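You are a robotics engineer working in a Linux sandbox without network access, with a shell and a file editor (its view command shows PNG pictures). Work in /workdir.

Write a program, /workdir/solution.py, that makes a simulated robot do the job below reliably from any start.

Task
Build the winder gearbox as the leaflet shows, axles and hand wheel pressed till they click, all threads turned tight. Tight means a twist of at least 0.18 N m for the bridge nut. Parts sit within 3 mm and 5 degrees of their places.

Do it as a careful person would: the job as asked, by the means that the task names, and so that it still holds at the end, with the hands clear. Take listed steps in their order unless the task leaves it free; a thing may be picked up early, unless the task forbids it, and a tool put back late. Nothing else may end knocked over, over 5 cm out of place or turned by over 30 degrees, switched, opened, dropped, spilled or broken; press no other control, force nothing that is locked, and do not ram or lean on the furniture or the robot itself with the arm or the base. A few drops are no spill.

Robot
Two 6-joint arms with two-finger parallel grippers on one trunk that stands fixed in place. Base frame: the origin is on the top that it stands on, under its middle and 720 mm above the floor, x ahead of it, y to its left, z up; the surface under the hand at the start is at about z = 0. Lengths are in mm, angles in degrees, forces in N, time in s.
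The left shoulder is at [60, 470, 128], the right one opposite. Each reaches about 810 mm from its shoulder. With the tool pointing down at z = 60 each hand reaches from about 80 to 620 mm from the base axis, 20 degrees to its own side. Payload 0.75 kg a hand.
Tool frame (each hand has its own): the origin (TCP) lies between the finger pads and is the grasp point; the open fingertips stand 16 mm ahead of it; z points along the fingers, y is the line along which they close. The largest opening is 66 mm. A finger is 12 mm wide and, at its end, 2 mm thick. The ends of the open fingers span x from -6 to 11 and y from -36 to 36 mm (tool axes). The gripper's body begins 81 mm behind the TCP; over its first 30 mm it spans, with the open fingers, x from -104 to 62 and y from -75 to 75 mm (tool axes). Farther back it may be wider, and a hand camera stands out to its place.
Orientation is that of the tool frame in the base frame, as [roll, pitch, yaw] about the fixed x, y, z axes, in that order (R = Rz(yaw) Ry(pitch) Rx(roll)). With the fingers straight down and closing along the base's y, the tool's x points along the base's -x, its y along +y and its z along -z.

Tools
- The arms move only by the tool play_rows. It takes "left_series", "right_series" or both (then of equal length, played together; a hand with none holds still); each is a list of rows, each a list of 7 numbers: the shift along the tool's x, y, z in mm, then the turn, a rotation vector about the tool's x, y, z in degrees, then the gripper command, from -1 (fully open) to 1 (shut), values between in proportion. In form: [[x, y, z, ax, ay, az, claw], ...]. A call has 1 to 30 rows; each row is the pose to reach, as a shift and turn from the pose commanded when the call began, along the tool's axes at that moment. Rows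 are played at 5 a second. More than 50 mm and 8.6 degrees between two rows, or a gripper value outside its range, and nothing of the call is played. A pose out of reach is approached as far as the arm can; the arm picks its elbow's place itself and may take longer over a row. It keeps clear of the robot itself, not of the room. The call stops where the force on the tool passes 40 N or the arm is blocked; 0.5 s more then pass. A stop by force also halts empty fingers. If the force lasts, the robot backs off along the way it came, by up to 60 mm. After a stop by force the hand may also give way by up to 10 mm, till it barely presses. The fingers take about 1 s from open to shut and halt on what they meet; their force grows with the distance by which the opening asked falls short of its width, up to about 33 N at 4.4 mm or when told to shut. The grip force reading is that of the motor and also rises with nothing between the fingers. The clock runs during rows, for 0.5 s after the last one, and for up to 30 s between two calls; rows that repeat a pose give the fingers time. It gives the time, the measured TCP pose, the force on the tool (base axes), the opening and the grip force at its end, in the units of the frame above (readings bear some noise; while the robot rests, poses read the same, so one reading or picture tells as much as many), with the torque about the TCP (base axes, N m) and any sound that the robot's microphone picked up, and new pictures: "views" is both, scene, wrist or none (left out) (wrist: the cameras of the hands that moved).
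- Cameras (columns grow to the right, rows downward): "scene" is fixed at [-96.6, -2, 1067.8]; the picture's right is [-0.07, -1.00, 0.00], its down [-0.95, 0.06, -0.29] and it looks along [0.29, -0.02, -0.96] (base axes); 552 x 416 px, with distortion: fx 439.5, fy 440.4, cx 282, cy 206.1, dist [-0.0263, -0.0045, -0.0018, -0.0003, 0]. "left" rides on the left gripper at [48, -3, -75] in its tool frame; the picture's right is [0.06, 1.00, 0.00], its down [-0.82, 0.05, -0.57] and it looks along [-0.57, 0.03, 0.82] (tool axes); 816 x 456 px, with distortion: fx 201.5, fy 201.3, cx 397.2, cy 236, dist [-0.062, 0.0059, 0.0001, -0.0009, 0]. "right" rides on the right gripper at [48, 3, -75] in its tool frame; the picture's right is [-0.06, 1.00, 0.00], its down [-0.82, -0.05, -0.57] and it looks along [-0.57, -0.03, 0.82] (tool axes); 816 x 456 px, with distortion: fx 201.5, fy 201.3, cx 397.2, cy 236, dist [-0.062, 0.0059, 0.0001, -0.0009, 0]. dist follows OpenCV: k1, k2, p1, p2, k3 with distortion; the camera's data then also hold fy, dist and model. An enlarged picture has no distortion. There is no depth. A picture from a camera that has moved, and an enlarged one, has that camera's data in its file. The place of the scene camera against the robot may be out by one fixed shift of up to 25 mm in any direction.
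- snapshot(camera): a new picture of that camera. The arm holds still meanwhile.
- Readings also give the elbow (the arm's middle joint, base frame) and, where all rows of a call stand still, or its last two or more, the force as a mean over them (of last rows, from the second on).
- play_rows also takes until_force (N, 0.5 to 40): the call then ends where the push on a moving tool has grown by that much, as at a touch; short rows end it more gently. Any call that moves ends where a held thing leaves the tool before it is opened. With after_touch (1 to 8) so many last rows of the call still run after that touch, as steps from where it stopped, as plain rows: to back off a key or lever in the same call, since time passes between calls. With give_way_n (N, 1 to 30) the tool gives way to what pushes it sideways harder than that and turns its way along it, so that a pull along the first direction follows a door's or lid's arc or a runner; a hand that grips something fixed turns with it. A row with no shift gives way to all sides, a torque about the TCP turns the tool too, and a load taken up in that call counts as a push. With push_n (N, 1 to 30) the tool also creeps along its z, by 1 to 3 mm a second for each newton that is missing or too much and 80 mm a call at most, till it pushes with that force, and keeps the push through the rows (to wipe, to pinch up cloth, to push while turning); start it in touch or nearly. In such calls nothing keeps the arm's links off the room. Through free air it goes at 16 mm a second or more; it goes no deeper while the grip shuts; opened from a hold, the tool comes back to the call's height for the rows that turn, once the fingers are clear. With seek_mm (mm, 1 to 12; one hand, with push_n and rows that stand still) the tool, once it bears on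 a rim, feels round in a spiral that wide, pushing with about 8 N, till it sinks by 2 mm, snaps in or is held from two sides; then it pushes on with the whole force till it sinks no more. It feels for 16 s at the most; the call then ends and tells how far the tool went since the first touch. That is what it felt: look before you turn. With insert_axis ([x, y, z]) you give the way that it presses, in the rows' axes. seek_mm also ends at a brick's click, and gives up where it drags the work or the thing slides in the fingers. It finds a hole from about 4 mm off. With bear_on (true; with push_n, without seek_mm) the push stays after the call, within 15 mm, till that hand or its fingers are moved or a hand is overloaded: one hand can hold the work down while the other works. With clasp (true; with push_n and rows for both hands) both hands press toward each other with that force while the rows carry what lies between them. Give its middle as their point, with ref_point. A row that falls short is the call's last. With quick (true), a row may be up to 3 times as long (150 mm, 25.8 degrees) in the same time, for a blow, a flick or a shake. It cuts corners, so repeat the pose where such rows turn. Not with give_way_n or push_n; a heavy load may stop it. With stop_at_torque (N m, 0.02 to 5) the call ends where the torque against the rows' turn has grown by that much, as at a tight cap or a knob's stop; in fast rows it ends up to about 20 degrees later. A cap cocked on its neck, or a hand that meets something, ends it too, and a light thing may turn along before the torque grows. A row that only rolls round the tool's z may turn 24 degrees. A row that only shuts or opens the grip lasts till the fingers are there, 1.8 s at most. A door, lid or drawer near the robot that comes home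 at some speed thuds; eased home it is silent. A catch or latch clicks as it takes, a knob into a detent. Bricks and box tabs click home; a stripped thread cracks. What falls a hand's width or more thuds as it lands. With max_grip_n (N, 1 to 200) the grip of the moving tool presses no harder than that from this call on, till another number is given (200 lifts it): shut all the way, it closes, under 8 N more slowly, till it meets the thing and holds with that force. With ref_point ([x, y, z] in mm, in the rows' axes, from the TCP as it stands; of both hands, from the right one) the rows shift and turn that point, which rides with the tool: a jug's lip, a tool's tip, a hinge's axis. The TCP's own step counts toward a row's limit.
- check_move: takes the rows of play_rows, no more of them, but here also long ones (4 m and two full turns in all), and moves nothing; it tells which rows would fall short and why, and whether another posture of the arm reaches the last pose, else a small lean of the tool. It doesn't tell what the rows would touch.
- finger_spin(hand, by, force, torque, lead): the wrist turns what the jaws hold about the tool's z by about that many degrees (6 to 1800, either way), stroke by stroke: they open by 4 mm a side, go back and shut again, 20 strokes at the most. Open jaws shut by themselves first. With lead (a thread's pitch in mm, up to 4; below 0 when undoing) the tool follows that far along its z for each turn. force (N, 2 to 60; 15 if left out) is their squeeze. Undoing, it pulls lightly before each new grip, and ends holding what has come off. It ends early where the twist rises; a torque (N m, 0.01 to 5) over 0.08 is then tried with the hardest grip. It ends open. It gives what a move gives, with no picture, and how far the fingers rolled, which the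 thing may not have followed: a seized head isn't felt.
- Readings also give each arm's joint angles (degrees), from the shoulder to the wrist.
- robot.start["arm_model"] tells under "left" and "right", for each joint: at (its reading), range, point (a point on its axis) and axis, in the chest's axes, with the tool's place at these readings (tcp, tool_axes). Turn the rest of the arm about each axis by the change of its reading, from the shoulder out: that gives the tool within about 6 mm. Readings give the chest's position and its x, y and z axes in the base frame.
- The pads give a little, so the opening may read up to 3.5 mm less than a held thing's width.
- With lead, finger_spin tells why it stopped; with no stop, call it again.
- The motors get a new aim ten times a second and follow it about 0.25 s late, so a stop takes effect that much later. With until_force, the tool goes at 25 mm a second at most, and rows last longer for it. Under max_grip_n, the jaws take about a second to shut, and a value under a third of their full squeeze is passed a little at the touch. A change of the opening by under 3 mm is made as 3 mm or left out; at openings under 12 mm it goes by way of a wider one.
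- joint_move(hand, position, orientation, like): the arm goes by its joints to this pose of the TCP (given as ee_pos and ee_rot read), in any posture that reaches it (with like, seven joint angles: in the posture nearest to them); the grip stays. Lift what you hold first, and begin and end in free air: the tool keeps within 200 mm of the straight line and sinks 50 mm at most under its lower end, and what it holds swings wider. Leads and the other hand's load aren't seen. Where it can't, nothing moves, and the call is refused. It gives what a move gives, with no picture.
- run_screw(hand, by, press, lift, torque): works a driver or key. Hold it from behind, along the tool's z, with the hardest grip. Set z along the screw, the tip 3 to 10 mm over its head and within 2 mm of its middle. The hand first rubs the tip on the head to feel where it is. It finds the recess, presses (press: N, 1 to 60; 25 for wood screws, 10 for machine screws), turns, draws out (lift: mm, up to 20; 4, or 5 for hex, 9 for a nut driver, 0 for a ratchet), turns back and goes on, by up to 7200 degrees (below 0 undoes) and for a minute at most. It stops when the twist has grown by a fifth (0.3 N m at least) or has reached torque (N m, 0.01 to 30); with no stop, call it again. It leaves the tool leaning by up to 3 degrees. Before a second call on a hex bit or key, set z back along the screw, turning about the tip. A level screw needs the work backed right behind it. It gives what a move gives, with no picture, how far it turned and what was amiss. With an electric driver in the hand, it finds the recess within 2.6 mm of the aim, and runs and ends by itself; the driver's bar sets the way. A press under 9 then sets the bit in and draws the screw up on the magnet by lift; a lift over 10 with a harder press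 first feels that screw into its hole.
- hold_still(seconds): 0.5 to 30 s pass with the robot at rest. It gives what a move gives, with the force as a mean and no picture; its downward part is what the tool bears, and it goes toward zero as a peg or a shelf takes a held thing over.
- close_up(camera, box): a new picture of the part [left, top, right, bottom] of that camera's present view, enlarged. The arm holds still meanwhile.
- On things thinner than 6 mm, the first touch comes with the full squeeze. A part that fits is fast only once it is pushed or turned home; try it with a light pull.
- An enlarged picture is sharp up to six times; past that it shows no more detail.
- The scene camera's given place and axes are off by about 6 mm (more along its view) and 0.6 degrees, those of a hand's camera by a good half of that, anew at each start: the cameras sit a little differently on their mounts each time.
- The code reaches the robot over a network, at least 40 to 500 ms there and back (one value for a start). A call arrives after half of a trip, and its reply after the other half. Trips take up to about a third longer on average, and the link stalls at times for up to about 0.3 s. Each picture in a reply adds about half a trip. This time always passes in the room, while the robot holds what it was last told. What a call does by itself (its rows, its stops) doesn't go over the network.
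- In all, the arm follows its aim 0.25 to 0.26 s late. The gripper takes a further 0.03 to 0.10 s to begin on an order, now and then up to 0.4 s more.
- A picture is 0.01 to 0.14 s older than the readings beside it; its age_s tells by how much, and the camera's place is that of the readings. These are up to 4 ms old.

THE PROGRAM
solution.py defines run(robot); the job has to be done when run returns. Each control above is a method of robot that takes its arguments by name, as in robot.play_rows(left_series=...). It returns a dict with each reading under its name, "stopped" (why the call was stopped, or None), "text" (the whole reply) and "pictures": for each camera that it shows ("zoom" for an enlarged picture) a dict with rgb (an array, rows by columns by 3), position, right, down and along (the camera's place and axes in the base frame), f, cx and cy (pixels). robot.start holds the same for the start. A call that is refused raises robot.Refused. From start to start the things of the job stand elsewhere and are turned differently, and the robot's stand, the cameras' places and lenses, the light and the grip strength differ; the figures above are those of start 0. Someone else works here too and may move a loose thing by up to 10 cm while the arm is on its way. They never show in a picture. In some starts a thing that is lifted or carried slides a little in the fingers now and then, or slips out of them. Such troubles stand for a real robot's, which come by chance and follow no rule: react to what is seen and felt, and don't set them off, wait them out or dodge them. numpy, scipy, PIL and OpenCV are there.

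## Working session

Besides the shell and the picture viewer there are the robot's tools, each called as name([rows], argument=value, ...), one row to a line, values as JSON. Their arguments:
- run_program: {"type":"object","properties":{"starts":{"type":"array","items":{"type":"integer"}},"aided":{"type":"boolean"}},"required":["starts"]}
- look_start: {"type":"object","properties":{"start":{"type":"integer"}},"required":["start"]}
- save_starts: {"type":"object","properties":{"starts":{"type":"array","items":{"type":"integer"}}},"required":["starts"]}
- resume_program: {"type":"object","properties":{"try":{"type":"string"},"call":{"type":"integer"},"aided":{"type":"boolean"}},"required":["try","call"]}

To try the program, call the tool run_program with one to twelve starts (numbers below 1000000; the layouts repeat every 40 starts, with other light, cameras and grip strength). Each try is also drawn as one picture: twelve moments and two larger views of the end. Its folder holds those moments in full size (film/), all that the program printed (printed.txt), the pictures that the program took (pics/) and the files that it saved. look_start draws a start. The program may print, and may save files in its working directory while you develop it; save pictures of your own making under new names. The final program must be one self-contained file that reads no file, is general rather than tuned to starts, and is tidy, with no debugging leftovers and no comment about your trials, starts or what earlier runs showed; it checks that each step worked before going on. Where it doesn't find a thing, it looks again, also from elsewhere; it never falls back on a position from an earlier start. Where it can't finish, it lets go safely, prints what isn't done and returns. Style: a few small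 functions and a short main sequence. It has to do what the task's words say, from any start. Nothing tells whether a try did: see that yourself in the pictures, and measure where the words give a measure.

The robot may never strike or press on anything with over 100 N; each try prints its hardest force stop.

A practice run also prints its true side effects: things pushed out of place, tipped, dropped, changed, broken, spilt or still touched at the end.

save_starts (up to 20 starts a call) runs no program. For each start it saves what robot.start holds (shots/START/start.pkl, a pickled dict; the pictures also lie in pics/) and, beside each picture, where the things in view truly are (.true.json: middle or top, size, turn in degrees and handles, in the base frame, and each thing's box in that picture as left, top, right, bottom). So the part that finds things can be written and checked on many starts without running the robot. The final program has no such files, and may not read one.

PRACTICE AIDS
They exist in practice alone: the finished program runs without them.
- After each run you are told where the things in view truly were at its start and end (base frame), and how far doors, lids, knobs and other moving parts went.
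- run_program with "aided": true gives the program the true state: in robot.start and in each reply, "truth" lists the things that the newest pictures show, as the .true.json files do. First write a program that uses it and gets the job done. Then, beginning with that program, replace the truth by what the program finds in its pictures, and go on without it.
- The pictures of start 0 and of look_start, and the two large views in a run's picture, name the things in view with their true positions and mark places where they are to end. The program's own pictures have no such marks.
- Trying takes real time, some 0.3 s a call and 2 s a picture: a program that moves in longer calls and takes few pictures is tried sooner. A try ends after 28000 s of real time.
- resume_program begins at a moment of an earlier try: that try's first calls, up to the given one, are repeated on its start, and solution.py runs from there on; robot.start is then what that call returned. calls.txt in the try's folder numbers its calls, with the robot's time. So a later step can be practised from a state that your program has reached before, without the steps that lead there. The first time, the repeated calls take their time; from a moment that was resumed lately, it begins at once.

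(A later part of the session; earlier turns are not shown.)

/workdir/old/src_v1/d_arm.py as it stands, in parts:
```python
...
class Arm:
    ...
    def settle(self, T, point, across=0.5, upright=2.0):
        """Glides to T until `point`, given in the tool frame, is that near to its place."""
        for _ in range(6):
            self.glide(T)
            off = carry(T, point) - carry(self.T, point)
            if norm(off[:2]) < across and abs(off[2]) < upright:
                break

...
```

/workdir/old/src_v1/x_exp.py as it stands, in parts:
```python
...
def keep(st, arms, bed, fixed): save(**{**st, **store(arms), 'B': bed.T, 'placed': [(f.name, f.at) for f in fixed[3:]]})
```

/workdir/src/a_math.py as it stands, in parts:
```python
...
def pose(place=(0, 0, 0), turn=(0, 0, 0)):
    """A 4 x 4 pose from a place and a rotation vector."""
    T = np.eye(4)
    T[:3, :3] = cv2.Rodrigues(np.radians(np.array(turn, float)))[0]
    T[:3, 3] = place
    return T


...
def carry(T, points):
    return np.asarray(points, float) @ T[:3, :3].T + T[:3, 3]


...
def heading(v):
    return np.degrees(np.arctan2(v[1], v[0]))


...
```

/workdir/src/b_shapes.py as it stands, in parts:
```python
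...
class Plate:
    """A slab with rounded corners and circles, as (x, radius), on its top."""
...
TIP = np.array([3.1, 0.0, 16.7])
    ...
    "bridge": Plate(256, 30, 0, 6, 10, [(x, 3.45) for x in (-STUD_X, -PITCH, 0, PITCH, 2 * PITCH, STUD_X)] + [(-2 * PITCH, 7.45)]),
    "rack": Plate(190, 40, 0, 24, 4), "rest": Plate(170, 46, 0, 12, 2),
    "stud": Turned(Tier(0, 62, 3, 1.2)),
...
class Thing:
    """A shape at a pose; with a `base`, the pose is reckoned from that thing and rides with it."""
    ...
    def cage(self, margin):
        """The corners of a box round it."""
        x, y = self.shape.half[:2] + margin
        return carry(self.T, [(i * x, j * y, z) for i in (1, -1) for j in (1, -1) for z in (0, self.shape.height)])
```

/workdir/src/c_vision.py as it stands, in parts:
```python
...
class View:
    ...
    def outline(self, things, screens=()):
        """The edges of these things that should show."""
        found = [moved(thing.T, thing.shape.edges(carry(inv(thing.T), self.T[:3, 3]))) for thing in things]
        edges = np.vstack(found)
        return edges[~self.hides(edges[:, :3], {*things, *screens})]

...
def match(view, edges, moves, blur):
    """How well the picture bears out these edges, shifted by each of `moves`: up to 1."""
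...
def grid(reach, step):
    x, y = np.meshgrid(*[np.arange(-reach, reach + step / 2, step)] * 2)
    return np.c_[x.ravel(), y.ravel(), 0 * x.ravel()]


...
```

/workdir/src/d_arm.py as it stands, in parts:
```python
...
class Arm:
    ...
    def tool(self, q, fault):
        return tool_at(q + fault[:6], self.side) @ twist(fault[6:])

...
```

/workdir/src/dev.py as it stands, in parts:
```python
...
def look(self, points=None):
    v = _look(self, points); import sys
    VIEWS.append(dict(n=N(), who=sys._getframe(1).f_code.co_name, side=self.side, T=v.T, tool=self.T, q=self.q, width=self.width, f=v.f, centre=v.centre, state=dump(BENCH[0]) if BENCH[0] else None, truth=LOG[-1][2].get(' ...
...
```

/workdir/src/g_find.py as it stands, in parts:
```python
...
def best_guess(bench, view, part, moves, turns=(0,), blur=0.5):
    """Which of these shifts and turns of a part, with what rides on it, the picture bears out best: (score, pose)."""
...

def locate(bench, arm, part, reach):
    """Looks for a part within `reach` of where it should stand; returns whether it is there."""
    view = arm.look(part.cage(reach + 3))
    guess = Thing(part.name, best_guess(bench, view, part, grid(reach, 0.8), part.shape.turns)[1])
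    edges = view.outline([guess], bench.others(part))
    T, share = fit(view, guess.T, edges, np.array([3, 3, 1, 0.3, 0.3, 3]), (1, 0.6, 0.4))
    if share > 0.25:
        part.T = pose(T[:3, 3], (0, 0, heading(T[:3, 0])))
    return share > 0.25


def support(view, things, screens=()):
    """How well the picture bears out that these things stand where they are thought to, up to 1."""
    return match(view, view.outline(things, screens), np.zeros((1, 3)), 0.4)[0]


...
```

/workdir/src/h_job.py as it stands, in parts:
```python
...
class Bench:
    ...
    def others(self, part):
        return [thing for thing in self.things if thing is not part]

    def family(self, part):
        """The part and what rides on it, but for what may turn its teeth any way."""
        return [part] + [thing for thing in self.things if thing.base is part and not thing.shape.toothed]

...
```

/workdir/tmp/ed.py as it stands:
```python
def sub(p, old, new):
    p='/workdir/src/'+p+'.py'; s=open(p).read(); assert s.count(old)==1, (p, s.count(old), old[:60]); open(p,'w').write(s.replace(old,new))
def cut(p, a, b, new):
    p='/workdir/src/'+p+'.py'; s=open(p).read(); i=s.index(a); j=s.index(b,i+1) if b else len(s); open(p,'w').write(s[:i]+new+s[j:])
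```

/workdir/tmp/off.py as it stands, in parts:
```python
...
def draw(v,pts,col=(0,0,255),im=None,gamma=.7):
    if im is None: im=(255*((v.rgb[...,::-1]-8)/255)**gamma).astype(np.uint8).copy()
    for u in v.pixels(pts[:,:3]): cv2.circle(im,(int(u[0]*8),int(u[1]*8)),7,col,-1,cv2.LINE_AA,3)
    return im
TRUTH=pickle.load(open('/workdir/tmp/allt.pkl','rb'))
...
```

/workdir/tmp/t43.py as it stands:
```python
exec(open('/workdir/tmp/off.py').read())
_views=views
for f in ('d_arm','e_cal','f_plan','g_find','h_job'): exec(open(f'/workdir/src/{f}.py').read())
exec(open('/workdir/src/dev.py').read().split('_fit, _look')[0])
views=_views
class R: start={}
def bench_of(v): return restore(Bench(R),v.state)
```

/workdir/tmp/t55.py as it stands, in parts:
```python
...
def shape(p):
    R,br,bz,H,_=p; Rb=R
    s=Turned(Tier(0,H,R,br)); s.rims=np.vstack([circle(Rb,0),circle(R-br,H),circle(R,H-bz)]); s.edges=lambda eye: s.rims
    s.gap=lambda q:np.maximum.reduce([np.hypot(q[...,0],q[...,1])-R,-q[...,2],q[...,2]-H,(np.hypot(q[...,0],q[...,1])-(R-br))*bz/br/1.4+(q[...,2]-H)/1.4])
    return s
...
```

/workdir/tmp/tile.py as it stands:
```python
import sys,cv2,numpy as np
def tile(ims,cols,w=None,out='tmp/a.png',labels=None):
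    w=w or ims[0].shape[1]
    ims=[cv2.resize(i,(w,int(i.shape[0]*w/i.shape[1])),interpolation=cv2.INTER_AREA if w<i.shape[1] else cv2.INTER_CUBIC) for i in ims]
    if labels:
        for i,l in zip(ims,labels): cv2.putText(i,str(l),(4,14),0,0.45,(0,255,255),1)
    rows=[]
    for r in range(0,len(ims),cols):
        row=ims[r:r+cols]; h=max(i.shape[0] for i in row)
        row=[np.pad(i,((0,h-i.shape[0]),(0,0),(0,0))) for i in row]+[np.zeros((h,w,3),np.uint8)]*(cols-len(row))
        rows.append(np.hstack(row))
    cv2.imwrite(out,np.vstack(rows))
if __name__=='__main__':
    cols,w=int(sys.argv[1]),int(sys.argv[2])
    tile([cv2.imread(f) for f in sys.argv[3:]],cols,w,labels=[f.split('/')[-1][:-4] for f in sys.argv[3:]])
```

View /workdir/tmp/a.png

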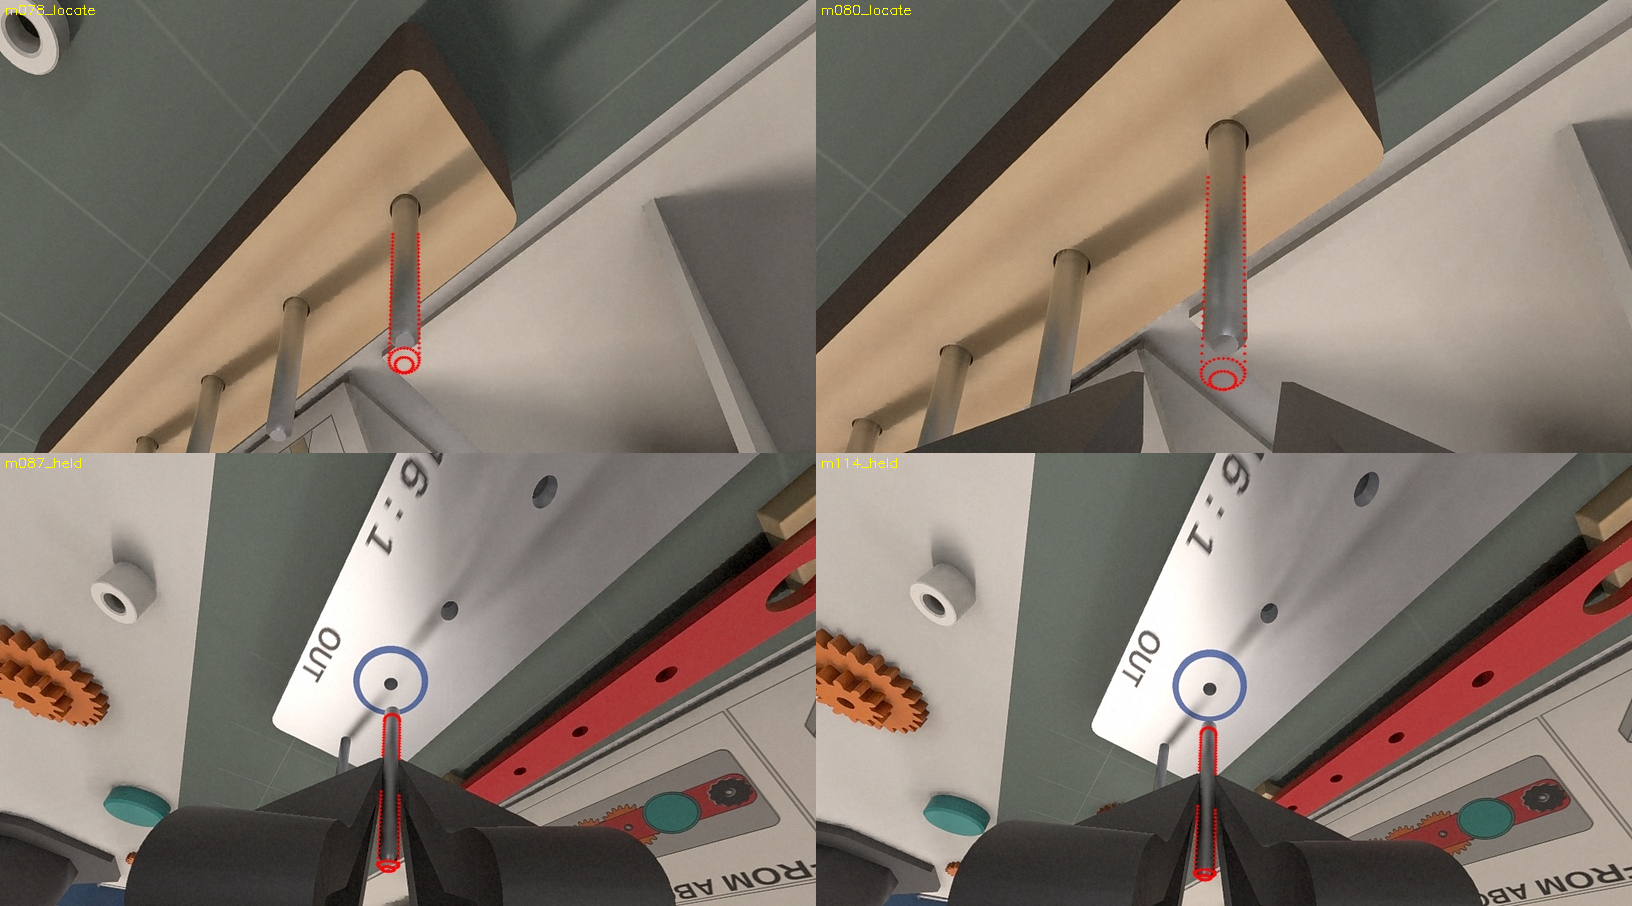

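```bash
cd /workdir && cat tmp/off.py; cat tmp/ed.py; cat tmp/t114.py; ls runs/*/views.pkl | wc -l; ls runs/08*/pics | head -5
```

```text
import sys,pickle,glob,time
for f in ('a_math','b_shapes','c_vision'): exec(open(f'/workdir/src/{f}.py').read())
sys.path.insert(0,'/workdir/tmp'); from tile import tile
np.set_printoptions(suppress=True, linewidth=200, precision=2)
def ee(r,n): return pose(r[n+'_ee_pos'],Rotation.from_euler('xyz',r[n+'_ee_rot'],degrees=True).as_rotvec(degrees=True))
def setfault(v,fault):
    v.tool=tool_at(v.q+fault[:6],v.side); v.T=v.tool@twist(fault[6:])@MOUNT[v.side]; v.fingers=Thing('fingers',v.tool,shape=Fingers(v.width))
def zooms(run,faults=None):
    L=pickle.load(open(f'/workdir/runs/{run}/log.pkl','rb')); out=[]
    for i,(n,k,r) in enumerate(L):
        if n=='close_up' and k['camera']!='scene':
            nm=k['camera']; side=1 if nm=='left' else -1
            v=View(r['pictures']['zoom'],None,None); v.side=side; v.i=i; v.q=joints_for(ee(last,nm),side); v.width=last[nm+'_gripper_width']; v.truth=r.get('truth')
            setfault(v,faults[side] if faults else np.zeros(12)); out.append(v)
        elif 'left_ee_pos' in r: last=r
    return out
def draw(v,pts,col=(0,0,255),im=None,gamma=.7):
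    if im is None: im=(255*((v.rgb[...,::-1]-8)/255)**gamma).astype(np.uint8).copy()
    for u in v.pixels(pts[:,:3]): cv2.circle(im,(int(u[0]*8),int(u[1]*8)),7,col,-1,cv2.LINE_AA,3)
    return im
TRUTH=pickle.load(open('/workdir/tmp/allt.pkl','rb'))
def views(run):
    V=pickle.load(open(f'/workdir/runs/{run}/views.pkl','rb')); F=sorted(glob.glob(f'/workdir/runs/{run}/pics/*zoom*.png'),key=lambda f:int(f.split('/')[-1].split('_')[0]))[-len(V):]; out=[]
    for d,f in zip(V,F):
        v=View(dict(rgb=cv2.imread(f)[...,::-1],f=d['f'][0],fy=d['f'][1],cx=d['centre'][0],cy=d['centre'][1]),d['T'],Thing('fingers',d['tool'],shape=Fingers(d['width'])))
        v.__dict__.update({k:d[k] for k in ('n','who','side','q','state','truth','tool')}); v.file=f; yield v
def sub(p, old, new):
    p='/workdir/src/'+p+'.py'; s=open(p).read(); assert s.count(old)==1, (p, s.count(old), old[:60]); open(p,'w').write(s.replace(old,new))
def cut(p, a, b, new):
    p='/workdir/src/'+p+'.py'; s=open(p).read(); i=s.index(a); j=s.index(b,i+1) if b else len(s); open(p,'w').write(s[:i]+new+s[j:])
exec(open('/workdir/tmp/t43.py').read())
D=pickle.load(open('/workdir/tmp/held.pkl','rb'))
def view_of(d): return View(dict(rgb=cv2.imread(d['file'])[...,::-1],f=d['f'][0],fy=d['f'][1],cx=d['centre'][0],cy=d['centre'][1]),d['T'],Thing('fingers',d['tool'],shape=Fingers(d['width'])))
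class FA:
    def __init__(s,T): s.T=T
def mark(*a,**k): pass
if len(sys.argv)>2: exec(open(sys.argv[2]).read())
names=sys.argv[1].split(','); E={}; t0=time.time(); k=0
for d in D:
    if not any(n in d['name'] for n in names): continue
    v=view_of(d); part=Thing(d['name'],d['at'].copy(),FA(d['tool'])); OUT.clear(); see_held(v,part); k+=1
    tilt=np.degrees(np.arccos(min(1,part.T[2,2]))); mv=(part.at-d['at'])[:3,3]; rot=untwist(part.at@inv(d['at']))[3:]
    dz=None if d['z'] is None else carry(part.T,UP*part.shape.height/2)[2]-d['z']
    if d['tilt'] is not None: E.setdefault(d['name'],[]).append((tilt-d['tilt'],dz))
    if norm(mv)>2.5 or norm(rot[:2])>1.4 or d['tilt'] is not None and abs(tilt-d['tilt'])>2.2: print(d['run'],d['n'],d['name'],OUT[-1].split()[2:4],'mv',mv.round(1),'rot',rot[1].round(1),'tilt %.1f'%tilt,'true',d['tilt'],'dz',None if dz is None else round(dz,1))
for n,e in E.items(): e=np.array(e); print(n,len(e),'mean',e.mean(0),'rms',np.sqrt((e**2).mean(0)))
print((time.time()-t0)/k)
103
runs/080_start11/pics:
1001_zoom.json
1001_zoom.png
894_zoom.json
894_zoom.png
```

```bash
cd /workdir && python3 - <<'EOF'
exec(open('tmp/ed.py').read())
sub('b_shapes','"rack": Plate(190, 40, 0, 24, 4),','"rack": Plate(190, 40, 0, 24, 4, [(38 * i, 3.7) for i in range(-2, 3)]),')
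cut('g_find','def locate(','def support(','''def settle(bench, view, part, reach):
    """Fits a part that stands within `reach` of its place to a picture; returns whether it is there."""
    before, part.T = part.T, best_guess(bench, view, part, grid(reach, 0.8), part.shape.turns)[1]
    edges = view.outline(bench.family(part), bench.things)
    T, share = fit(view, part.T, edges, np.array([3, 3, 1, 0.3, 0.3, 3]), (1, 0.6, 0.4))
    part.T = pose(T[:3, 3], (0, 0, heading(T[:3, 0]))) if share > 0.25 else before
    return share > 0.25


def locate(bench, arm, part, reach):
    """Looks for a part near its place; an axle, whose ends hardly show, is found by what it stands in."""
    view = arm.look(part.cage(reach + 3))
    if part.name == "axle":
        return settle(bench, view, part.base, reach) and settle(bench, view, part, 0.8)
    return settle(bench, view, part, reach)


''')
EOF
cat > tmp/t115.py <<'EOF'
exec(open('/workdir/tmp/t43.py').read())
import sys
def mark(*a,**k): pass
def old(bench,view,part,reach):
    guess = Thing(part.name, best_guess(bench, view, part, grid(reach, 0.8), part.shape.turns)[1])
    edges = view.outline([guess], bench.others(part))
    T, share = fit(view, guess.T, edges, np.array([3, 3, 1, 0.3, 0.3, 3]), (1, 0.6, 0.4))
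    return T[:3,3],share
_fit=fit; SH=[]
def fit(*a):
    r=_fit(*a); SH.append(r[1]); return r
files=[]
for pat in sys.argv[1:]:
  for d in sorted(glob.glob(f'/workdir/runs/{pat}*')):
    run=d.split('/')[-1]; lastn=-9
    for v in views(run):
        if v.who!='locate': continue
        b=bench_of(v); tip=carry(v.tool,TIP)
        ray=v.T[:3,:3]@np.r_[(v.size/2-v.centre)/v.f,1]
        cands=[t for t in b.things if t.name!='stud' and not isinstance(t.base,Arm) and t.name not in('bed','rack')]
        part=min(cands,key=lambda t:norm((t.place-tip)[:2]))
        if part.name!='axle': continue
        reach=3 if v.n-lastn==2 else 12; lastn=v.n
        p0=part.place; po,so=old(b,v,part,reach)
        class A: look=lambda s,p: v
        SH.clear(); t0=time.time(); ok=locate(b,A(),part,reach)
        dd=(part.place-po)@v.tool[:3,:3]
        print(run,v.n,part.base.name,reach,ok,np.array(SH),'old share %.2f'%so,'new-old',dd,'moved',part.place-p0,'%.1fs'%(time.time()-t0),'<<<<' if norm(dd)>1.5 or not ok else '')
        if norm(dd)>1.5 or not ok:
            f=f'/tmp/l_{run}_{v.n}.png'; cv2.imwrite(f,draw(v,v.outline(b.family(part.base),b.things))); files.append(f)
os.system('python3 /workdir/tmp/tile.py 3 600 '+' '.join(files[:12]))
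EOF
python3 tmp/t115.py 083 2>&1 | cut -c1-190
```

```text
083_start12 75 rack 12 True [0.91 0.91] old share 0.91 new-old [-0.09  0.01  0.24] moved [ 0.87 -0.83 -0.31] 0.7s 
083_start12 77 rack 3 True [0.56 0.86] old share 0.88 new-old [-0.14  0.    0.27] moved [-0.31 -0.23 -0.3 ] 0.4s 
083_start12 102 rack 12 True [0.93 0.91] old share 0.91 new-old [-0.11 -0.    0.28] moved [ 0.76 -0.72 -0.36] 0.6s 
083_start12 104 rack 3 True [0.63 0.9 ] old share 0.90 new-old [-0.02  0.    0.08] moved [-0.26 -0.1  -0.18] 0.3s 
083_start12 122 rack 12 True [0.93 0.91] old share 0.92 new-old [-0.16  0.    0.44] moved [ 0.63 -0.89 -0.52] 0.7s 
083_start12 124 rack 3 True [0.62 0.91] old share 0.91 new-old [-0.04  0.    0.07] moved [ 0.16 -0.18 -0.19] 0.3s 
083_start12 146 rack 12 True [0.92 0.93] old share 0.93 new-old [-0.1   0.    0.27] moved [ 1.85 -1.35 -0.37] 0.6s 
083_start12 148 rack 3 True [0.58 0.68] old share 0.76 new-old [ 1.62 -0.03  0.7 ] moved [ 1.03  1.08 -0.61] 0.2s <<<<
083_start12 170 rack 12 True [0.91 0.9 ] old share 0.89 new-old [-0.07 -0.01  0.16] moved [ 1.24 -0.56 -0.27] 0.4s 
083_start12 172 rack 3 True [0.54 0.87] old share 0.87 new-old [ 0.13  0.01 -0.29] moved [-0.05  0.12  0.14] 0.2s 
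083_start13 77 rack 12 True [0.9  0.92] old share 0.92 new-old [-0.16  0.02  0.4 ] moved [-0.89 -0.49 -0.61] 0.5s 
083_start13 79 rack 3 True [0.64 0.91] old share 0.91 new-old [ 0.02 -0.   -0.04] moved [ 0.12 -0.13 -0.04] 0.4s 
083_start13 108 rack 12 True [0.91 0.9 ] old share 0.90 new-old [-0.02 -0.    0.06] moved [-0.86 -0.73 -0.19] 0.6s 
083_start13 110 rack 3 True [0.74 0.67] old share 0.91 new-old [-0.55  0.1  -0.24] moved [-0.35 -0.25  0.03] 0.3s 
083_start13 132 rack 12 True [0.89 0.89] old share 0.89 new-old [-0.14 -0.    0.36] moved [-0.73  0.29 -0.53] 0.6s 
083_start13 134 rack 3 True [0.71 0.88] old share 0.90 new-old [-0.02  0.    0.1 ] moved [-0.14 -0.03 -0.28] 0.3s 
083_start13 155 rack 12 True [0.88 0.86] old share 0.87 new-old [-0.12  0.    0.31] moved [-1.1   0.23 -0.5 ] 0.5s 
083_start13 157 rack 3 True [0.64 0.86] old share 0.69 new-old [ 0.51 -0.09  0.46] moved [ 0.11 -0.04 -0.26] 0.2s 
083_start13 179 rack 12 True [0.87 0.88] old share 0.88 new-old [-0.08  0.    0.21] moved [ 0.03 -0.62 -0.43] 0.4s 
083_start13 181 rack 3 True [0.69 0.9 ] old share 0.91 new-old [-0.12  0.01  0.25] moved [-0.13  0.14 -0.48] 0.2s 
083_start14 63 rack 12 False [0.] old share 0.00 new-old [16.26 -4.19  2.44] moved [0. 0. 0.] 0.3s <<<<
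083_start14 74 rack 12 True [0.88 0.86] old share 0.86 new-old [ 0.12 -0.01 -0.43] moved [-0.26  1.7   0.32] 0.7s 
083_start14 76 rack 3 True [0.69 0.87] old share 0.87 new-old [ 0.19 -0.01 -0.47] moved [-0.04 -0.07  0.48] 0.4s 
083_start14 92 rack 12 True [0.83 0.79] old share 0.78 new-old [ 0.16 -0.03 -0.45] moved [-0.66  2.65  0.34] 0.6s 
083_start14 94 rack 3 True [0.63 0.8 ] old share 0.80 new-old [ 0.16 -0.02 -0.42] moved [-0.01  0.02  0.48] 0.3s 
083_start14 119 rack 12 True [0.93 0.9 ] old share 0.89 new-old [ 0.14  0.   -0.39] moved [-1.56  3.03  0.39] 0.5s 
083_start14 121 rack 3 True [0.63 0.9 ] old share 0.87 new-old [ 0.01  0.   -0.  ] moved [ 0.12 -0.16  0.03] 0.3s 
083_start14 147 rack 12 True [0.93 0.91] old share 0.89 new-old [ 0.15  0.01 -0.4 ] moved [-1.05  3.12  0.39] 0.4s 
083_start14 149 rack 3 True [0.65 0.89] old share 0.89 new-old [ 0.03  0.   -0.02] moved [-0.08 -0.43  0.05] 0.2s 
083_start14 184 rack 12 True [0.88 0.89] old share 0.89 new-old [ 0.08  0.01 -0.25] moved [-3.13  4.14  0.2 ] 0.4s 
083_start14 186 rack 3 True [0.49 0.91] old share 0.92 new-old [-0.01 -0.    0.02] moved [-0.34 -0.16 -0.06] 0.2s 
083_start16 73 rack 12 True [0.87 0.76] old share 0.77 new-old [ 0.23 -0.02 -0.83] moved [-0.63 -0.21  0.57] 0.8s 
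083_start16 75 rack 3 True [0.76 0.86] old share 0.86 new-old [ 0.32 -0.01 -0.76] moved [-0.2   0.33  0.61] 0.4s 
083_start16 104 rack 12 True [0.86 0.76] old share 0.40 new-old [12.48  0.59 -6.12] moved [-0.31 -0.19  0.42] 0.7s <<<<
083_start16 106 rack 3 True [0.73 0.4 ] old share 0.44 new-old [-3.01 -0.14  0.81] moved [0.03 0.34 0.48] 0.3s <<<<
083_start16 271 rack 12 True [0.85 0.9 ] old share 0.90 new-old [-0.    0.   -0.02] moved [-0.44 -0.57  0.03] 0.5s 
083_start16 273 rack 3 True [0.85 0.91] old share 0.91 new-old [-0.02 -0.    0.08] moved [ 0.01  0.03 -0.1 ] 0.3s 
083_start16 295 rack 12 True [0.89 0.89] old share 0.90 new-old [ 0.12  0.01 -0.34] moved [-1.2   0.47  0.32] 0.4s 
083_start16 297 rack 3 True [0.65 0.93] old share 0.70 new-old [0.13 0.01 0.21] moved [-0.21 -0.09 -0.09] 0.2s 
083_start16 318 rack 12 True [0.84 0.82] old share 0.82 new-old [ 0.12  0.01 -0.3 ] moved [-2.42  0.68  0.3 ] 0.4s 
083_start16 320 rack 3 True [0.44 0.83] old share 0.84 new-old [-0.04 -0.   -0.  ] moved [ 0.01 -0.    0.06] 0.2s 
083_start17 67 rack 12 False [0.] old share 0.00 new-old [ 4.54 16.35 -0.07] moved [0. 0. 0.] 0.3s <<<<
083_start17 73 rack 12 True [0.93 0.9 ] old share 0.89 new-old [ 0.14 -0.03 -0.42] moved [2.08 1.12 0.39] 0.6s 
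083_start17 75 rack 3 True [0.57 0.87] old share 0.86 new-old [ 0.03 -0.   -0.1 ] moved [0.26 0.05 0.11] 0.4s 
083_start17 91 bed 12 True [0.82 0.78] old share 0.77 new-old [ 0.04 -0.   -0.1 ] moved [-0.16  0.91  0.07] 0.6s 
083_start17 93 bed 3 True [0.8  0.83] old share 0.84 new-old [-0.07 -0.01  0.2 ] moved [ 0.04 -0.35 -0.23] 0.3s 
083_start17 117 rack 12 True [0.85 0.73] old share 0.73 new-old [ 0.09 -0.02 -0.21] moved [3.01 0.93 0.14] 0.8s 
083_start17 119 rack 3 False [0.66 0.23] old share 0.82 new-old [-2.21  2.47  0.44] moved [3.04 1.02 0.2 ] 0.4s <<<<
083_start17 142 rack 12 True [0.92 0.89] old share 0.89 new-old [ 0.13 -0.04 -0.44] moved [3.23 0.91 0.33] 0.5s 
083_start17 144 rack 3 True [0.56 0.87] old share 0.87 new-old [-0.01  0.   -0.01] moved [-0.32  0.16  0.04] 0.3s 
083_start17 168 rack 12 True [0.93 0.88] old share 0.88 new-old [ 0.08 -0.02 -0.14] moved [3.   1.24 0.03] 0.4s 
083_start17 170 rack 3 True [0.61 0.9 ] old share 0.90 new-old [-0.03  0.01  0.01] moved [ 0.04 -0.01  0.08] 0.2s 
083_start17 186 rack 12 True [0.87 0.83] old share 0.83 new-old [ 0.1  -0.   -0.27] moved [3.02 1.8  0.28] 0.4s 
083_start17 188 rack 3 True [0.59 0.73] old share 0.88 new-old [ 1.41 -0.17  0.14] moved [ 1.27  0.82 -0.11] 0.2s 
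083_start18 78 rack 12 True [0.91 0.86] old share 0.50 new-old [ 4.76 -0.47 -1.16] moved [ 0.01 -0.94 -0.73] 0.8s <<<<
083_start18 80 rack 3 True [0.64 0.31] old share 0.30 new-old [-0.13 -0.01  0.38] moved [ 0.79 -0.47  0.05] 0.4s 
083_start18 511 rack 12 True [0.89 0.92] old share 0.92 new-old [-0.14  0.02  0.34] moved [ 0.13  0.27 -0.43] 0.5s 
083_start18 513 rack 3 True [0.93 0.9 ] old share 0.90 new-old [0.01 0.   0.01] moved [ 0.06 -0.19 -0.08] 0.3s 
083_start18 547 rack 12 True [0.93 0.93] old share 0.93 new-old [-0.08  0.01  0.25] moved [ 0.69  0.81 -0.37] 0.4s 
083_start18 549 rack 3 True [0.74 0.92] old share 0.91 new-old [ 0.01  0.01 -0.01] moved [ 0.05 -0.2  -0.07] 0.3s 
083_start18 574 rack 12 True [0.94 0.92] old share 0.92 new-old [-0.11  0.01  0.31] moved [ 0.96  0.9  -0.46] 0.4s 
083_start18 576 rack 3 True [0.72 0.92] old share 0.92 new-old [-0.03  0.    0.07] moved [-0.09 -0.1  -0.22] 0.2s 
083_start18 610 rack 12 True [0.9  0.84] old share 0.84 new-old [-0.12  0.    0.33] moved [ 1.76  0.98 -0.47] 0.4s 
083_start18 612 rack 3 True [0.5  0.86] old share 0.86 new-old [0.   0.   0.02] moved [-0.02  0.17 -0.22] 0.2s 
083_start19 74 rack 12 True [0.87 0.83] old share 0.83 new-old [-0.19 -0.01  0.62] moved [-0.41  0.63 -0.84] 0.5s 
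083_start19 76 rack 3 True [0.76 0.88] old share 0.87 new-old [ 0.13 -0.   -0.28] moved [0.04 0.12 0.  ] 0.4s 
083_start19 98 bed 12 True [0.8  0.62] old share 0.62 new-old [-0.07  0.    0.19] moved [ 1.6   1.67 -0.18] 0.5s 
083_start19 100 bed 3 True [0.61 0.66] old share 0.64 new-old [ 0.01 -0.01 -0.02] moved [ 0.09 -0.04  0.08] 0.3s 
083_start19 129 rack 12 True [0.88 0.82] old share 0.82 new-old [-0.29  0.02  0.89] moved [ 0.32  0.75 -1.03] 0.4s 
083_start19 131 rack 3 True [0.68 0.77] old share 0.78 new-old [-0.14  0.    0.34] moved [-0.13 -0.51 -0.55] 0.3s 
083_start19 156 rack 12 True [0.85 0.9 ] old share 0.90 new-old [-0.3   0.02  0.96] moved [ 0.32  0.54 -1.3 ] 0.5s 
083_start19 158 rack 3 True [0.89 0.91] old share 0.92 new-old [-0.32  0.01  0.73] moved [ 0.03 -0.4  -1.06] 0.2s 
083_start19 186 rack 12 True [0.9  0.87] old share 0.88 new-old [-0.31  0.02  0.95] moved [ 0.21  0.38 -1.26] 0.4s 
083_start19 188 rack 3 True [0.88 0.9 ] old share 0.91 new-old [-0.31  0.01  0.7 ] moved [-0.06 -0.46 -1.07] 0.2s 
083_start19 212 rack 12 True [0.92 0.9 ] old share 0.90 new-old [-0.18  0.01  0.61] moved [ 0.52  0.11 -0.94] 0.3s 
083_start19 214 rack 3 True [0.82 0.9 ] old share 0.91 new-old [-0.19  0.01  0.4 ] moved [ 0.21 -0.53 -0.75] 0.2s 
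083_start20 85 rack 12 False [0.] old share 0.00 new-old [ 4.33 16.41 -0.  ] moved [0. 0. 0.] 0.3s <<<<
083_start20 87 rack 3 True [0.88 0.78] old share 0.76 new-old [-0.22  0.03  0.67] moved [-0.5  -1.32 -0.81] 0.4s 
083_start20 89 rack 3 True [0.54 0.74] old share 0.69 new-old [ 0.09  0.03 -0.01] moved [ 0.06 -0.32 -0.29] 0.4s 
083_start20 111 bed 12 True [0.85 0.74] old share 0.74 new-old [ 0.04 -0.   -0.18] moved [1.42 1.16 0.02] 0.6s 
083_start20 113 bed 3 True [0.66 0.76] old share 0.77 new-old [ 0.06 -0.   -0.17] moved [-0.13  0.13  0.25] 0.3s 
083_start20 136 rack 12 True [0.86 0.74] old share 0.71 new-old [-0.17  0.01  0.54] moved [-1.07 -2.13 -0.67] 0.6s 
083_start20 138 rack 3 True [0.49 0.75] old share 0.72 new-old [ 0.29 -0.04 -0.63] moved [-0.36  0.27  0.36] 0.3s 
083_start20 157 bed 12 True [0.87 0.74] old share 0.74 new-old [ 0.04  0.01 -0.21] moved [1.25 0.83 0.14] 0.6s 
083_start20 159 bed 3 True [0.68 0.76] old share 0.76 new-old [-0.04  0.01 -0.05] moved [0.07 0.11 0.06] 0.3s 
083_start20 185 rack 12 True [0.8 0.7] old share 0.58 new-old [ 4.1  -0.16 -0.86] moved [-0.93 -0.83 -0.79] 0.7s <<<<
083_start20 187 rack 3 True [0.56 0.54] old share 0.72 new-old [-2.6   0.18  0.17] moved [-0.88  0.55  0.82] 0.3s <<<<
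083_start20 214 rack 12 True [0.87 0.89] old share 0.89 new-old [-0.25  0.01  0.75] moved [-1.19 -1.07 -0.96] 0.5s 
083_start20 216 rack 3 True [0.61 0.81] old share 0.81 new-old [ 0.12 -0.   -0.22] moved [-0.21 -0.02 -0.16] 0.2s 
083_start20 249 rack 12 True [0.87 0.84] old share 0.82 new-old [-0.2   0.01  0.62] moved [-1.61 -1.08 -0.81] 0.3s 
083_start20 251 rack 3 True [0.53 0.8 ] old share 0.79 new-old [-0.12 -0.01  0.14] moved [-0.22  0.01 -0.23] 0.2s 
```

```bash
cd /workdir && python3 - <<'EOF'
s=open('tmp/t115.py').read()
s=s.replace("        p0=part.place; po,so=old(b,v,part,reach)\n","        po,so=old(b,v,part,reach)\n        if reach==3 and keep: part.base.at=keep[0]; part.at=keep[1]\n        p0=part.place\n")
s=s.replace("        dd=(part","        keep=(part.base.at,part.at) if ok else None\n        dd=(part").replace("lastn=-9","lastn=-9; keep=None")
s=s.replace("        print(run","        if norm(dd)>1 or not ok or min(SH)<0.6 or reach==3 and norm(part.place-p0)>1: print(run")
open('tmp/t115.py','w').write(s)
EOF
python3 tmp/t115.py 083 07 06 2>&1 | cut -c1-190
```

```text
083_start14 63 rack 12 False [0.] old share 0.00 new-old [16.26 -4.19  2.44] moved [0. 0. 0.] 0.3s <<<<
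083_start16 104 rack 12 True [0.86 0.76] old share 0.40 new-old [12.48  0.59 -6.12] moved [-0.31 -0.19  0.42] 0.6s <<<<
083_start16 106 rack 3 True [0.91 0.82] old share 0.44 new-old [ 9.53  0.4  -4.91] moved [0.08 0.24 0.09] 0.3s <<<<
083_start17 67 rack 12 False [0.] old share 0.00 new-old [ 4.54 16.35 -0.07] moved [0. 0. 0.] 0.3s <<<<
083_start18 78 rack 12 True [0.91 0.86] old share 0.50 new-old [ 4.76 -0.47 -1.16] moved [ 0.01 -0.94 -0.73] 0.7s <<<<
083_start18 80 rack 3 True [0.9  0.75] old share 0.30 new-old [ 5.67 -0.38 -0.92] moved [ 0.1   0.27 -0.17] 0.3s <<<<
083_start19 76 rack 3 True [0.9  0.87] old share 0.87 new-old [-0.46  0.04  1.03] moved [ 0.19 -0.25 -0.69] 0.3s 
083_start19 131 rack 3 True [0.84 0.78] old share 0.78 new-old [-0.51  0.01  1.2 ] moved [-0.13 -0.58 -0.51] 0.3s 
083_start19 156 rack 12 True [0.85 0.9 ] old share 0.90 new-old [-0.3   0.02  0.96] moved [ 0.32  0.54 -1.3 ] 0.5s 
083_start19 158 rack 3 True [0.95 0.92] old share 0.92 new-old [-0.49  0.03  1.1 ] moved [-0.04 -0.29 -0.46] 0.2s 
083_start19 186 rack 12 True [0.9  0.87] old share 0.88 new-old [-0.31  0.02  0.95] moved [ 0.21  0.38 -1.26] 0.4s 
083_start19 188 rack 3 True [0.95 0.9 ] old share 0.91 new-old [-0.46  0.02  1.07] moved [-0.13 -0.33 -0.48] 0.2s 
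083_start19 214 rack 3 True [0.93 0.89] old share 0.91 new-old [-0.5   0.02  1.11] moved [ 0.28 -0.64 -0.84] 0.2s 
083_start20 85 rack 12 False [0.] old share 0.00 new-old [ 4.33 16.41 -0.  ] moved [0. 0. 0.] 0.3s <<<<
083_start20 87 rack 3 True [0.88 0.78] old share 0.76 new-old [-0.22  0.03  0.67] moved [-0.5  -1.32 -0.81] 0.4s 
083_start20 138 rack 3 True [0.89 0.76] old share 0.72 new-old [-0.51  0.05  1.02] moved [ 0.16 -0.49 -0.54] 0.3s 
083_start20 185 rack 12 True [0.8 0.7] old share 0.58 new-old [ 4.1  -0.16 -0.86] moved [-0.93 -0.83 -0.79] 0.7s <<<<
083_start20 187 rack 3 True [0.88 0.69] old share 0.72 new-old [-0.7   0.09  1.65] moved [ 1.27 -1.5  -0.42] 0.3s <<<<
083_start20 216 rack 3 True [0.9  0.82] old share 0.81 new-old [-0.45  0.02  1.14] moved [ 0.04 -0.43 -0.65] 0.2s 
083_start20 251 rack 3 True [0.86 0.8 ] old share 0.79 new-old [-0.67  0.01  1.28] moved [ 0.04 -0.41 -0.64] 0.2s 
```

```bash
cd /workdir && cat > tmp/t116.py <<'EOF'
import re,glob,sys,numpy as np
np.set_printoptions(suppress=True,precision=1,linewidth=200)
rows={}
for f in sorted(glob.glob('runs/0[5-8]*/out.txt')):
    name=None; last=None; snap=False
    for l in open(f):
        m=re.match(r'\[(\d+)\] (.*)',l)
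        if not m: continue
        n,t=m.groups()
        k=re.match(r"===== Step\(name='(.*?)'",t)
        if k: name=k.group(1)
        if t.startswith(('down','again')):
            v=np.array(re.search(r'\[(.*?)\]',t).group(1).split(),float)
            rows.setdefault(name,[]).append((np.hypot(*v[:2]),v[2],f[5:-8],n))
        if t.startswith('click ') and name=='axle' and 'False' in t: print(f[5:-8],n,t[:100])
for k,r in rows.items():
    o=np.array([x[0] for x in r]); print(k,len(r),np.percentile(o,[50,90,97,100]),[(round(x[0],1),x[1],x[2],x[3]) for x in sorted(r)[-4:]])
EOF
python3 tmp/t116.py | cut -c1-330
```

```text
052_start10 120 click False 19.06 [1.7, -4.5, 15.4] [ 0.64 -1.63 21.94]Traceback (most recent call last):
  File "/workdir/tmp/t116.py", line 13, in <module>
    v=np.array(re.search(r'\[(.*?)\]',t).group(1).split(),float)
               ^^^^^^^^^^^^^^^^^^^^^^^^^^^^^^^
AttributeError: 'NoneType' object has no attribute 'group'
```

```bash
cd /workdir && sed -i "s/if t.startswith(('down','again')):/if t.startswith(('down [','again [')):/" tmp/t116.py; python3 tmp/t116.py | cut -c1-330
```

```text
052_start10 120 click False 19.06 [1.7, -4.5, 15.4] [ 0.64 -1.63 21.94]
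083_start16 188 click False 3.48 [-2.3, -0.5, 3.3] [ 6.36  8.09 -0.06]
083_start16 201 click False 3.63 [-0.9, -0.1, 3.2] [ 8.43  3.89 -0.89]
083_start16 214 click False 3.76 [1.0, 1.9, 3.0] [ 4.33  6.78 -1.99]
083_start16 233 click False 5.54 [-4.2, -8.0, -0.3] [ 2.63  3.36 -3.1 ]
083_start16 265 click False 27.54 [1.3, 1.7, 32.2] [ 1.2  -0.21 -0.21]
083_start18 453 click False 3.28 [-0.6, -2.1, 1.8] [-8.41 -5.01 -0.53]
083_start18 466 click False 3.24 [-2.9, -3.2, 0.9] [-7.29 -4.67 -3.05]
083_start18 482 click False 3.24 [-1.3, -1.1, 2.0] [-8.84 -4.43 -2.82]
083_start18 500 click False 4.21 [-0.7, -1.2, 2.8] [-7.78 -3.86 -1.8 ]
axle 82 [0.5 1.4 2.4 4.7] [(np.float64(2.2), np.float64(0.31), '052_start4', '119'), (np.float64(2.5), np.float64(4.56), '083_start18', '431'), (np.float64(4.0), np.float64(5.52), '083_start16', '162'), (np.float64(4.7), np.float64(3.93), '083_start16', '164')]
short spacer 16 [ 0.6  1.   6.  10. ] [(np.float64(1.0), np.float64(1.55), '083_start14', '219'), (np.float64(1.0), np.float64(0.83), '083_start13', '221'), (np.float64(1.0), np.float64(0.15), '083_start16', '357'), (np.float64(10.0), np.float64(43.31), '052_start1', '299')]
medium spacer 29 [0.8 2.9 3.2 4. ] [(np.float64(2.8), np.float64(4.83), '083_start16', '437'), (np.float64(3.0), np.float64(5.27), '083_start16', '399'), (np.float64(3.1), np.float64(-1.04), '083_start16', '468'), (np.float64(4.0), np.float64(4.96), '083_start16', '466')]
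long spacer 39 [1.8 3.8 4.1 4.5] [(np.float64(3.9), np.float64(5.24), '083_start18', '850'), (np.float64(3.9), np.float64(6.7), '083_start18', '760'), (np.float64(4.1), np.float64(5.56), '083_start18', '820'), (np.float64(4.5), np.float64(6.87), '083_start18', '758')]
double gear 41 [0.5 1.  1.1 1.6] [(np.float64(1.1), np.float64(-0.81), '052_start5', '536'), (np.float64(1.1), np.float64(-0.26), '052_start7', '418'), (np.float64(1.1), np.float64(6.7), '052_start1', '493'), (np.float64(1.6), np.float64(6.16), '052_start5', '568')]
output gear 13 [0.5 1.3 1.4 1.4] [(np.float64(1.0), np.float64(-0.51), '052_start3', '476'), (np.float64(1.1), np.float64(1.49), '083_start17', '496'), (np.float64(1.3), np.float64(-0.62), '052_start1', '527'), (np.float64(1.4), np.float64(0.09), '083_start12', '446')]
pillar 25 [0.7 6.  9.3 9.4] [(np.float64(4.3), np.float64(-0.25), '052_start10', '525'), (np.float64(7.2), np.float64(-0.86), '052_start5', '737'), (np.float64(9.2), np.float64(-1.65), '052_start4', '611'), (np.float64(9.4), np.float64(0.9), '052_start7', '586')]
bridge 11 [0.5 1.2 1.2 1.2] [(np.float64(0.6), np.float64(5.02), '052_start10', '601'), (np.float64(1.1), np.float64(7.12), '052_start10', '568'), (np.float64(1.2), np.float64(-1.45), '052_start10', '632'), (np.float64(1.2), np.float64(-0.42), '083_start20', '627')]
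```

```bash
cd /workdir && grep -l "left the tool\|thud" runs/*/out.txt | while read f; do echo "== $f"; grep -B3 "left the tool\|thud" $f | grep -v "  fit\|centre" | cut -c1-200 | head -12; done 2>/dev/null | head -120; ls runs | sed 's/.*_//' | sort | uniq -c | sort -k2 | tr '\n' ' '
```

```text
== runs/029_start0/out.txt
[594] turned 749.94 [-0.59 -3.81 -0.48] [-2.3, 2.4, 0.1] 0.14
[599] turned 1049.40 [-1.4  -3.32 -0.11] [-1.6, 3.2, 0.8] 0.13
[604] turned 1348.46 [-1.01 -3.45  0.24] [-3.5, 10.3, 0.4] 0.11
[609] STOP stopped in row 7 (left hand): the held thing left the tool; the commanded pose is now the measured one
== runs/036_start1/out.txt
[156] found nut 0.46 [230.48 383.47   0.  ] 22.50
[156] found nut 0.41 [199.94 331.88   0.  ] 7.50
[156] found long spacer 0.66 [224.57  90.44   0.  ] 0.00
[158] heard: thud
== runs/036_start12/out.txt
[202] found nut 0.66 [ 85.74 140.29   0.  ] 15.00
[202] found nut 0.58 [172.74 264.79   0.  ] 22.50
[202] found long spacer 0.70 [274.5  286.25   0.  ] 0.00
[204] heard: thud, thud
== runs/039_start1/out.txt
[177] enter [-0.31 -0.91  5.9   0.53 -0.4 ] F [-2.4, 5.5, 2.0] w 4.60
[178] down [-0.34 -0.84  0.53 -0.26  0.22] F [8.5, -16.5, -0.5] w 4.60
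[186] STOP stopped in row 4 (left hand): the held thing left the tool; the commanded pose is now the measured one
[186] TROUBLE stopped in row 4 (left hand): the held thing left the tool; the commanded pose is now the measured one
== runs/039_start30/out.txt
[91] enter [0.85 1.26 4.85 0.29 0.01] F [-1.8, 5.6, 1.8] w 4.50
[92] heard: snap
[92] down [ 0.34  0.27  1.32 -0.21  0.07] F [1.8, -3.1, 7.3] w 4.50
[100] STOP stopped in row 4 (left hand): the held thing left the tool; the commanded pose is now the measured one
[100] heard: pop
[100] TROUBLE stopped in row 4 (left hand): the held thing left the tool; the commanded pose is now the measured one
== runs/039_start8/out.txt
[136] enter [ 0.79  0.98  5.9  -0.65  0.57] F [-5.5, 12.9, 0.8] w 4.60
[137] heard: snap
[137] down [ 0.85  0.82 -0.05  0.33 -0.17] F [8.0, -20.6, 0.8] w 4.60
[145] STOP stopped in row 4 (left hand): the held thing left the tool; the commanded pose is now the measured one
[145] heard: pop
[145] TROUBLE stopped in row 4 (left hand): the held thing left the tool; the commanded pose is now the measured one
== runs/048_start6/out.txt
[725] coax [ 0.11  0.75  5.75  1.5  -0.25] F [1.2, 0.9, 7.5] w 24.50
[727] turned 152.59 [-1.82 -3.06 -1.66] [-0.5, -0.8, -3.7] 0.10
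[732] turned 452.00 [-0.43 -3.32 -2.84] [-2.9, 2.4, 2.9] 0.12
[737] STOP stopped in row 6 (left hand): the held thing left the tool; the commanded pose is now the measured one
[737] SLIP? stopped in row 6 (left hand): the held thing left the tool; the commanded pose is now the measured one 0.00
== runs/048_start8/out.txt
[902] turned 1348.13 [-1.73  0.63  2.65] [-1.9, -4.2, -0.2] 0.17
[907] turned 1647.29 [-1.74  0.86  3.35] [-2.9, -4.3, 0.3] 0.12
[912] turned 1946.23 [-0.87  0.22  4.  ] [1.3, 1.9, 0.9] 0.15
[917] STOP stopped in row 24 (right hand): the held thing left the tool; the commanded pose is now the measured one
[917] SLIP? stopped in row 24 (right hand): the held thing left the tool; the commanded pose is now the measured one 0.00
== runs/052_start10/out.txt
[1026] turned 1349.81 [-0.72 -0.73  3.3 ] [1.3, -2.3, 1.1] 0.14
[1031] turned 1648.94 [-0.84 -0.7   5.02] [1.6, -3.4, -1.1] 0.15
[1036] turned 1948.75 [-0.97 -0.9   5.31] [-1.0, 2.7, -0.1] 0.14
[1044] STOP stopped in row 20 (left hand): the held thing left the tool; the commanded pose is now the measured one
== runs/052_start3/out.txt
[722] turned 1349.00 [-0.74  1.66  5.04] [0.7, -7.9, -0.8] 0.12
[727] turned 1648.46 [0.03 1.96 5.98] [0.5, 2.2, -0.7] 0.16
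[732] turned 1947.78 [-0.88  2.17  6.54] [0.1, -5.0, 0.4] 0.11
[740] STOP stopped in row 28 (left hand): the held thing left the tool; the commanded pose is now the measured one
== runs/052_start9/out.txt
[425] gripped 25.70 [ 0.01 -0.79 11.38]
[427] ===== held t 802.40
[428] STOP stopped in row 10 (right hand): the held thing left the tool; the commanded pose is now the measured one
[428] SLIP? stopped in row 10 (right hand): the held thing left the tool; the commanded pose is now the measured one 0.00
[428] TROUBLE stopped in row 10 (right hand): the held thing left the tool; the commanded pose is now the measured one
== runs/077_start11/out.txt
[864] RES 15 [ 0.13 -0.88 -0.9  -4.88 -2.13  0.47] [ 1.43  0.39 23.33] [6.0, -7.1, 18.0] [-0.03, -0.63, -0.25]
[865] RES 18 [ 0.08 -0.86 -0.97 -5.61 -2.4   0.36] [ 2.    1.53 21.57] [5.4, -6.7, 21.8] [-0.18, -0.49, -0.35]
[866] RES 21 [ 0.13 -1.02 -1.04 -6.12 -2.61  0.28] [ 2.27  1.83 21.54] [7.1, -7.1, 23.1] [-0.14, -0.85, -0.3]
[867] STOP stopped in row 1 (left hand): the held thing left the tool; the commanded pose is now the measured one
--
    ~~~~~~~~^^^^^^^^^^^^^^^^^^^^^^^^^^^^^^^^^^^^^^^^^^^^^^^
  File "solution.py", line 523, in play
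    raise Trouble(reply["stopped"] or f"the {self.name} arm does not reach")
<run_path>.Trouble: stopped in row 1 (left hand): the held thing left the tool; the commanded pose is now the measured one
== runs/083_start14/out.txt
[616] turned 2240.06 [-2.86  2.98  2.88] [-1.1, 0.0, -0.2] 0.16
[621] STOP stopped in row 8 (right hand): the torque grew by the amount asked; the commanded pose is now the measured one
[621] turned 2254.56 [-2.48 -6.29  3.02] [-0.7, 0.7, 0.1] -0.12
[634] STOP stopped in row 1 (right hand): the held thing left the tool; the commanded pose is now the measured one
--
[638]   bed 0.80
[638] seated 0.84
[638] TROUBLE stopped in row 1 (right hand): the held thing left the tool; the commanded pose is now the measured one
     27 start0       7 start1       1 start10      31 start11      15 start12       1 start13       1 start14       1 start15       1 start16       1 start17       1 start18       1 start19       6 start2       1 start20       4 start21       2 start24       3 start26       1 start27       5 start3       3 start30       2 start39       2 start4       3 start5       1 start6       4 start7       4 start8       1 start9 
```

```bash
cd /workdir && python3 - <<'EOF'
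exec(open('/workdir/tmp/t43.py').read())
k=list(TRUTH)[0] if isinstance(TRUTH,dict) else 0
print(type(TRUTH),len(TRUTH),TRUTH[k] if not isinstance(TRUTH[k],list) else TRUTH[k][:2])
EOF
cat tmp/t97.py | head -30
```

```text
<class 'dict'> 40 [{'name': 'gearbox bed', 'centre': [213.0, 36.0, 39.0], 'size': [260.0, 76.0, 78.0], 'yaw': -102.0, 'tilt': 0, 'foot_top_z': [0.0, 78.0], 'box': [422, -20, 696, 118]}, {'name': 'short spacer', 'centre': [295.0, 310.0, 4.0], 'size': [13.0, 13.0, 9.0], 'yaw': 98.0, 'tilt': 0, 'foot_top_z': [0.0, 9.0], 'box': [687, 123, 705, 136]}]
exec(open('/workdir/tmp/t43.py').read())
for s in sorted(TRUTH):
    L = TRUTH[s]; g = lambda n: [t for t in L if n in t['name']]
    b = Bench(R); bed = g('gearbox bed')[0]; b.bed.at = pose((*bed['centre'][:2], 0), (0, 0, bed['yaw']))
    br = g('gearbox bridge'); ax = np.array([t['centre'][:2] for t in g('gear axle')])
    if br: b.rests = [Thing('rest', pose((*br[0]['centre'][:2], 0), (0, 0, br[0]['yaw'])))]
    if len(ax) > 1: b.rack.at = pose((*ax.mean(0), 0), (0, 0, g('gear axle')[0]['yaw']))
    b.backdrop = max(340, *(t['centre'][0] + 38 for t in L if 'leaflet' not in t['name'] and t['centre'][0] < 450))
    for step in LEAFLET:
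        t = next(t for t in b.things if t.name == step.name and not t.step); t.base, t.at, t.step = b.bed, shift(step.x, 0, step.z), step
    axle, wheel = (next(t for t in b.things if t.step == LEAFLET[i]) for i in (0, -1))
    t0 = time.time()
    try:
        team = team_up(b, axle, wheel)
        print(s, axle.place[:2].round(), bed['yaw'], OUT[-1][4:], joints_for(beside(axle.place, team.yaw), team.pincher.side).round(), 'bd', b.backdrop, '%.1fs' % (time.time() - t0))
    except Trouble as e: print(s, axle.place[:2].round(), 'none')
```

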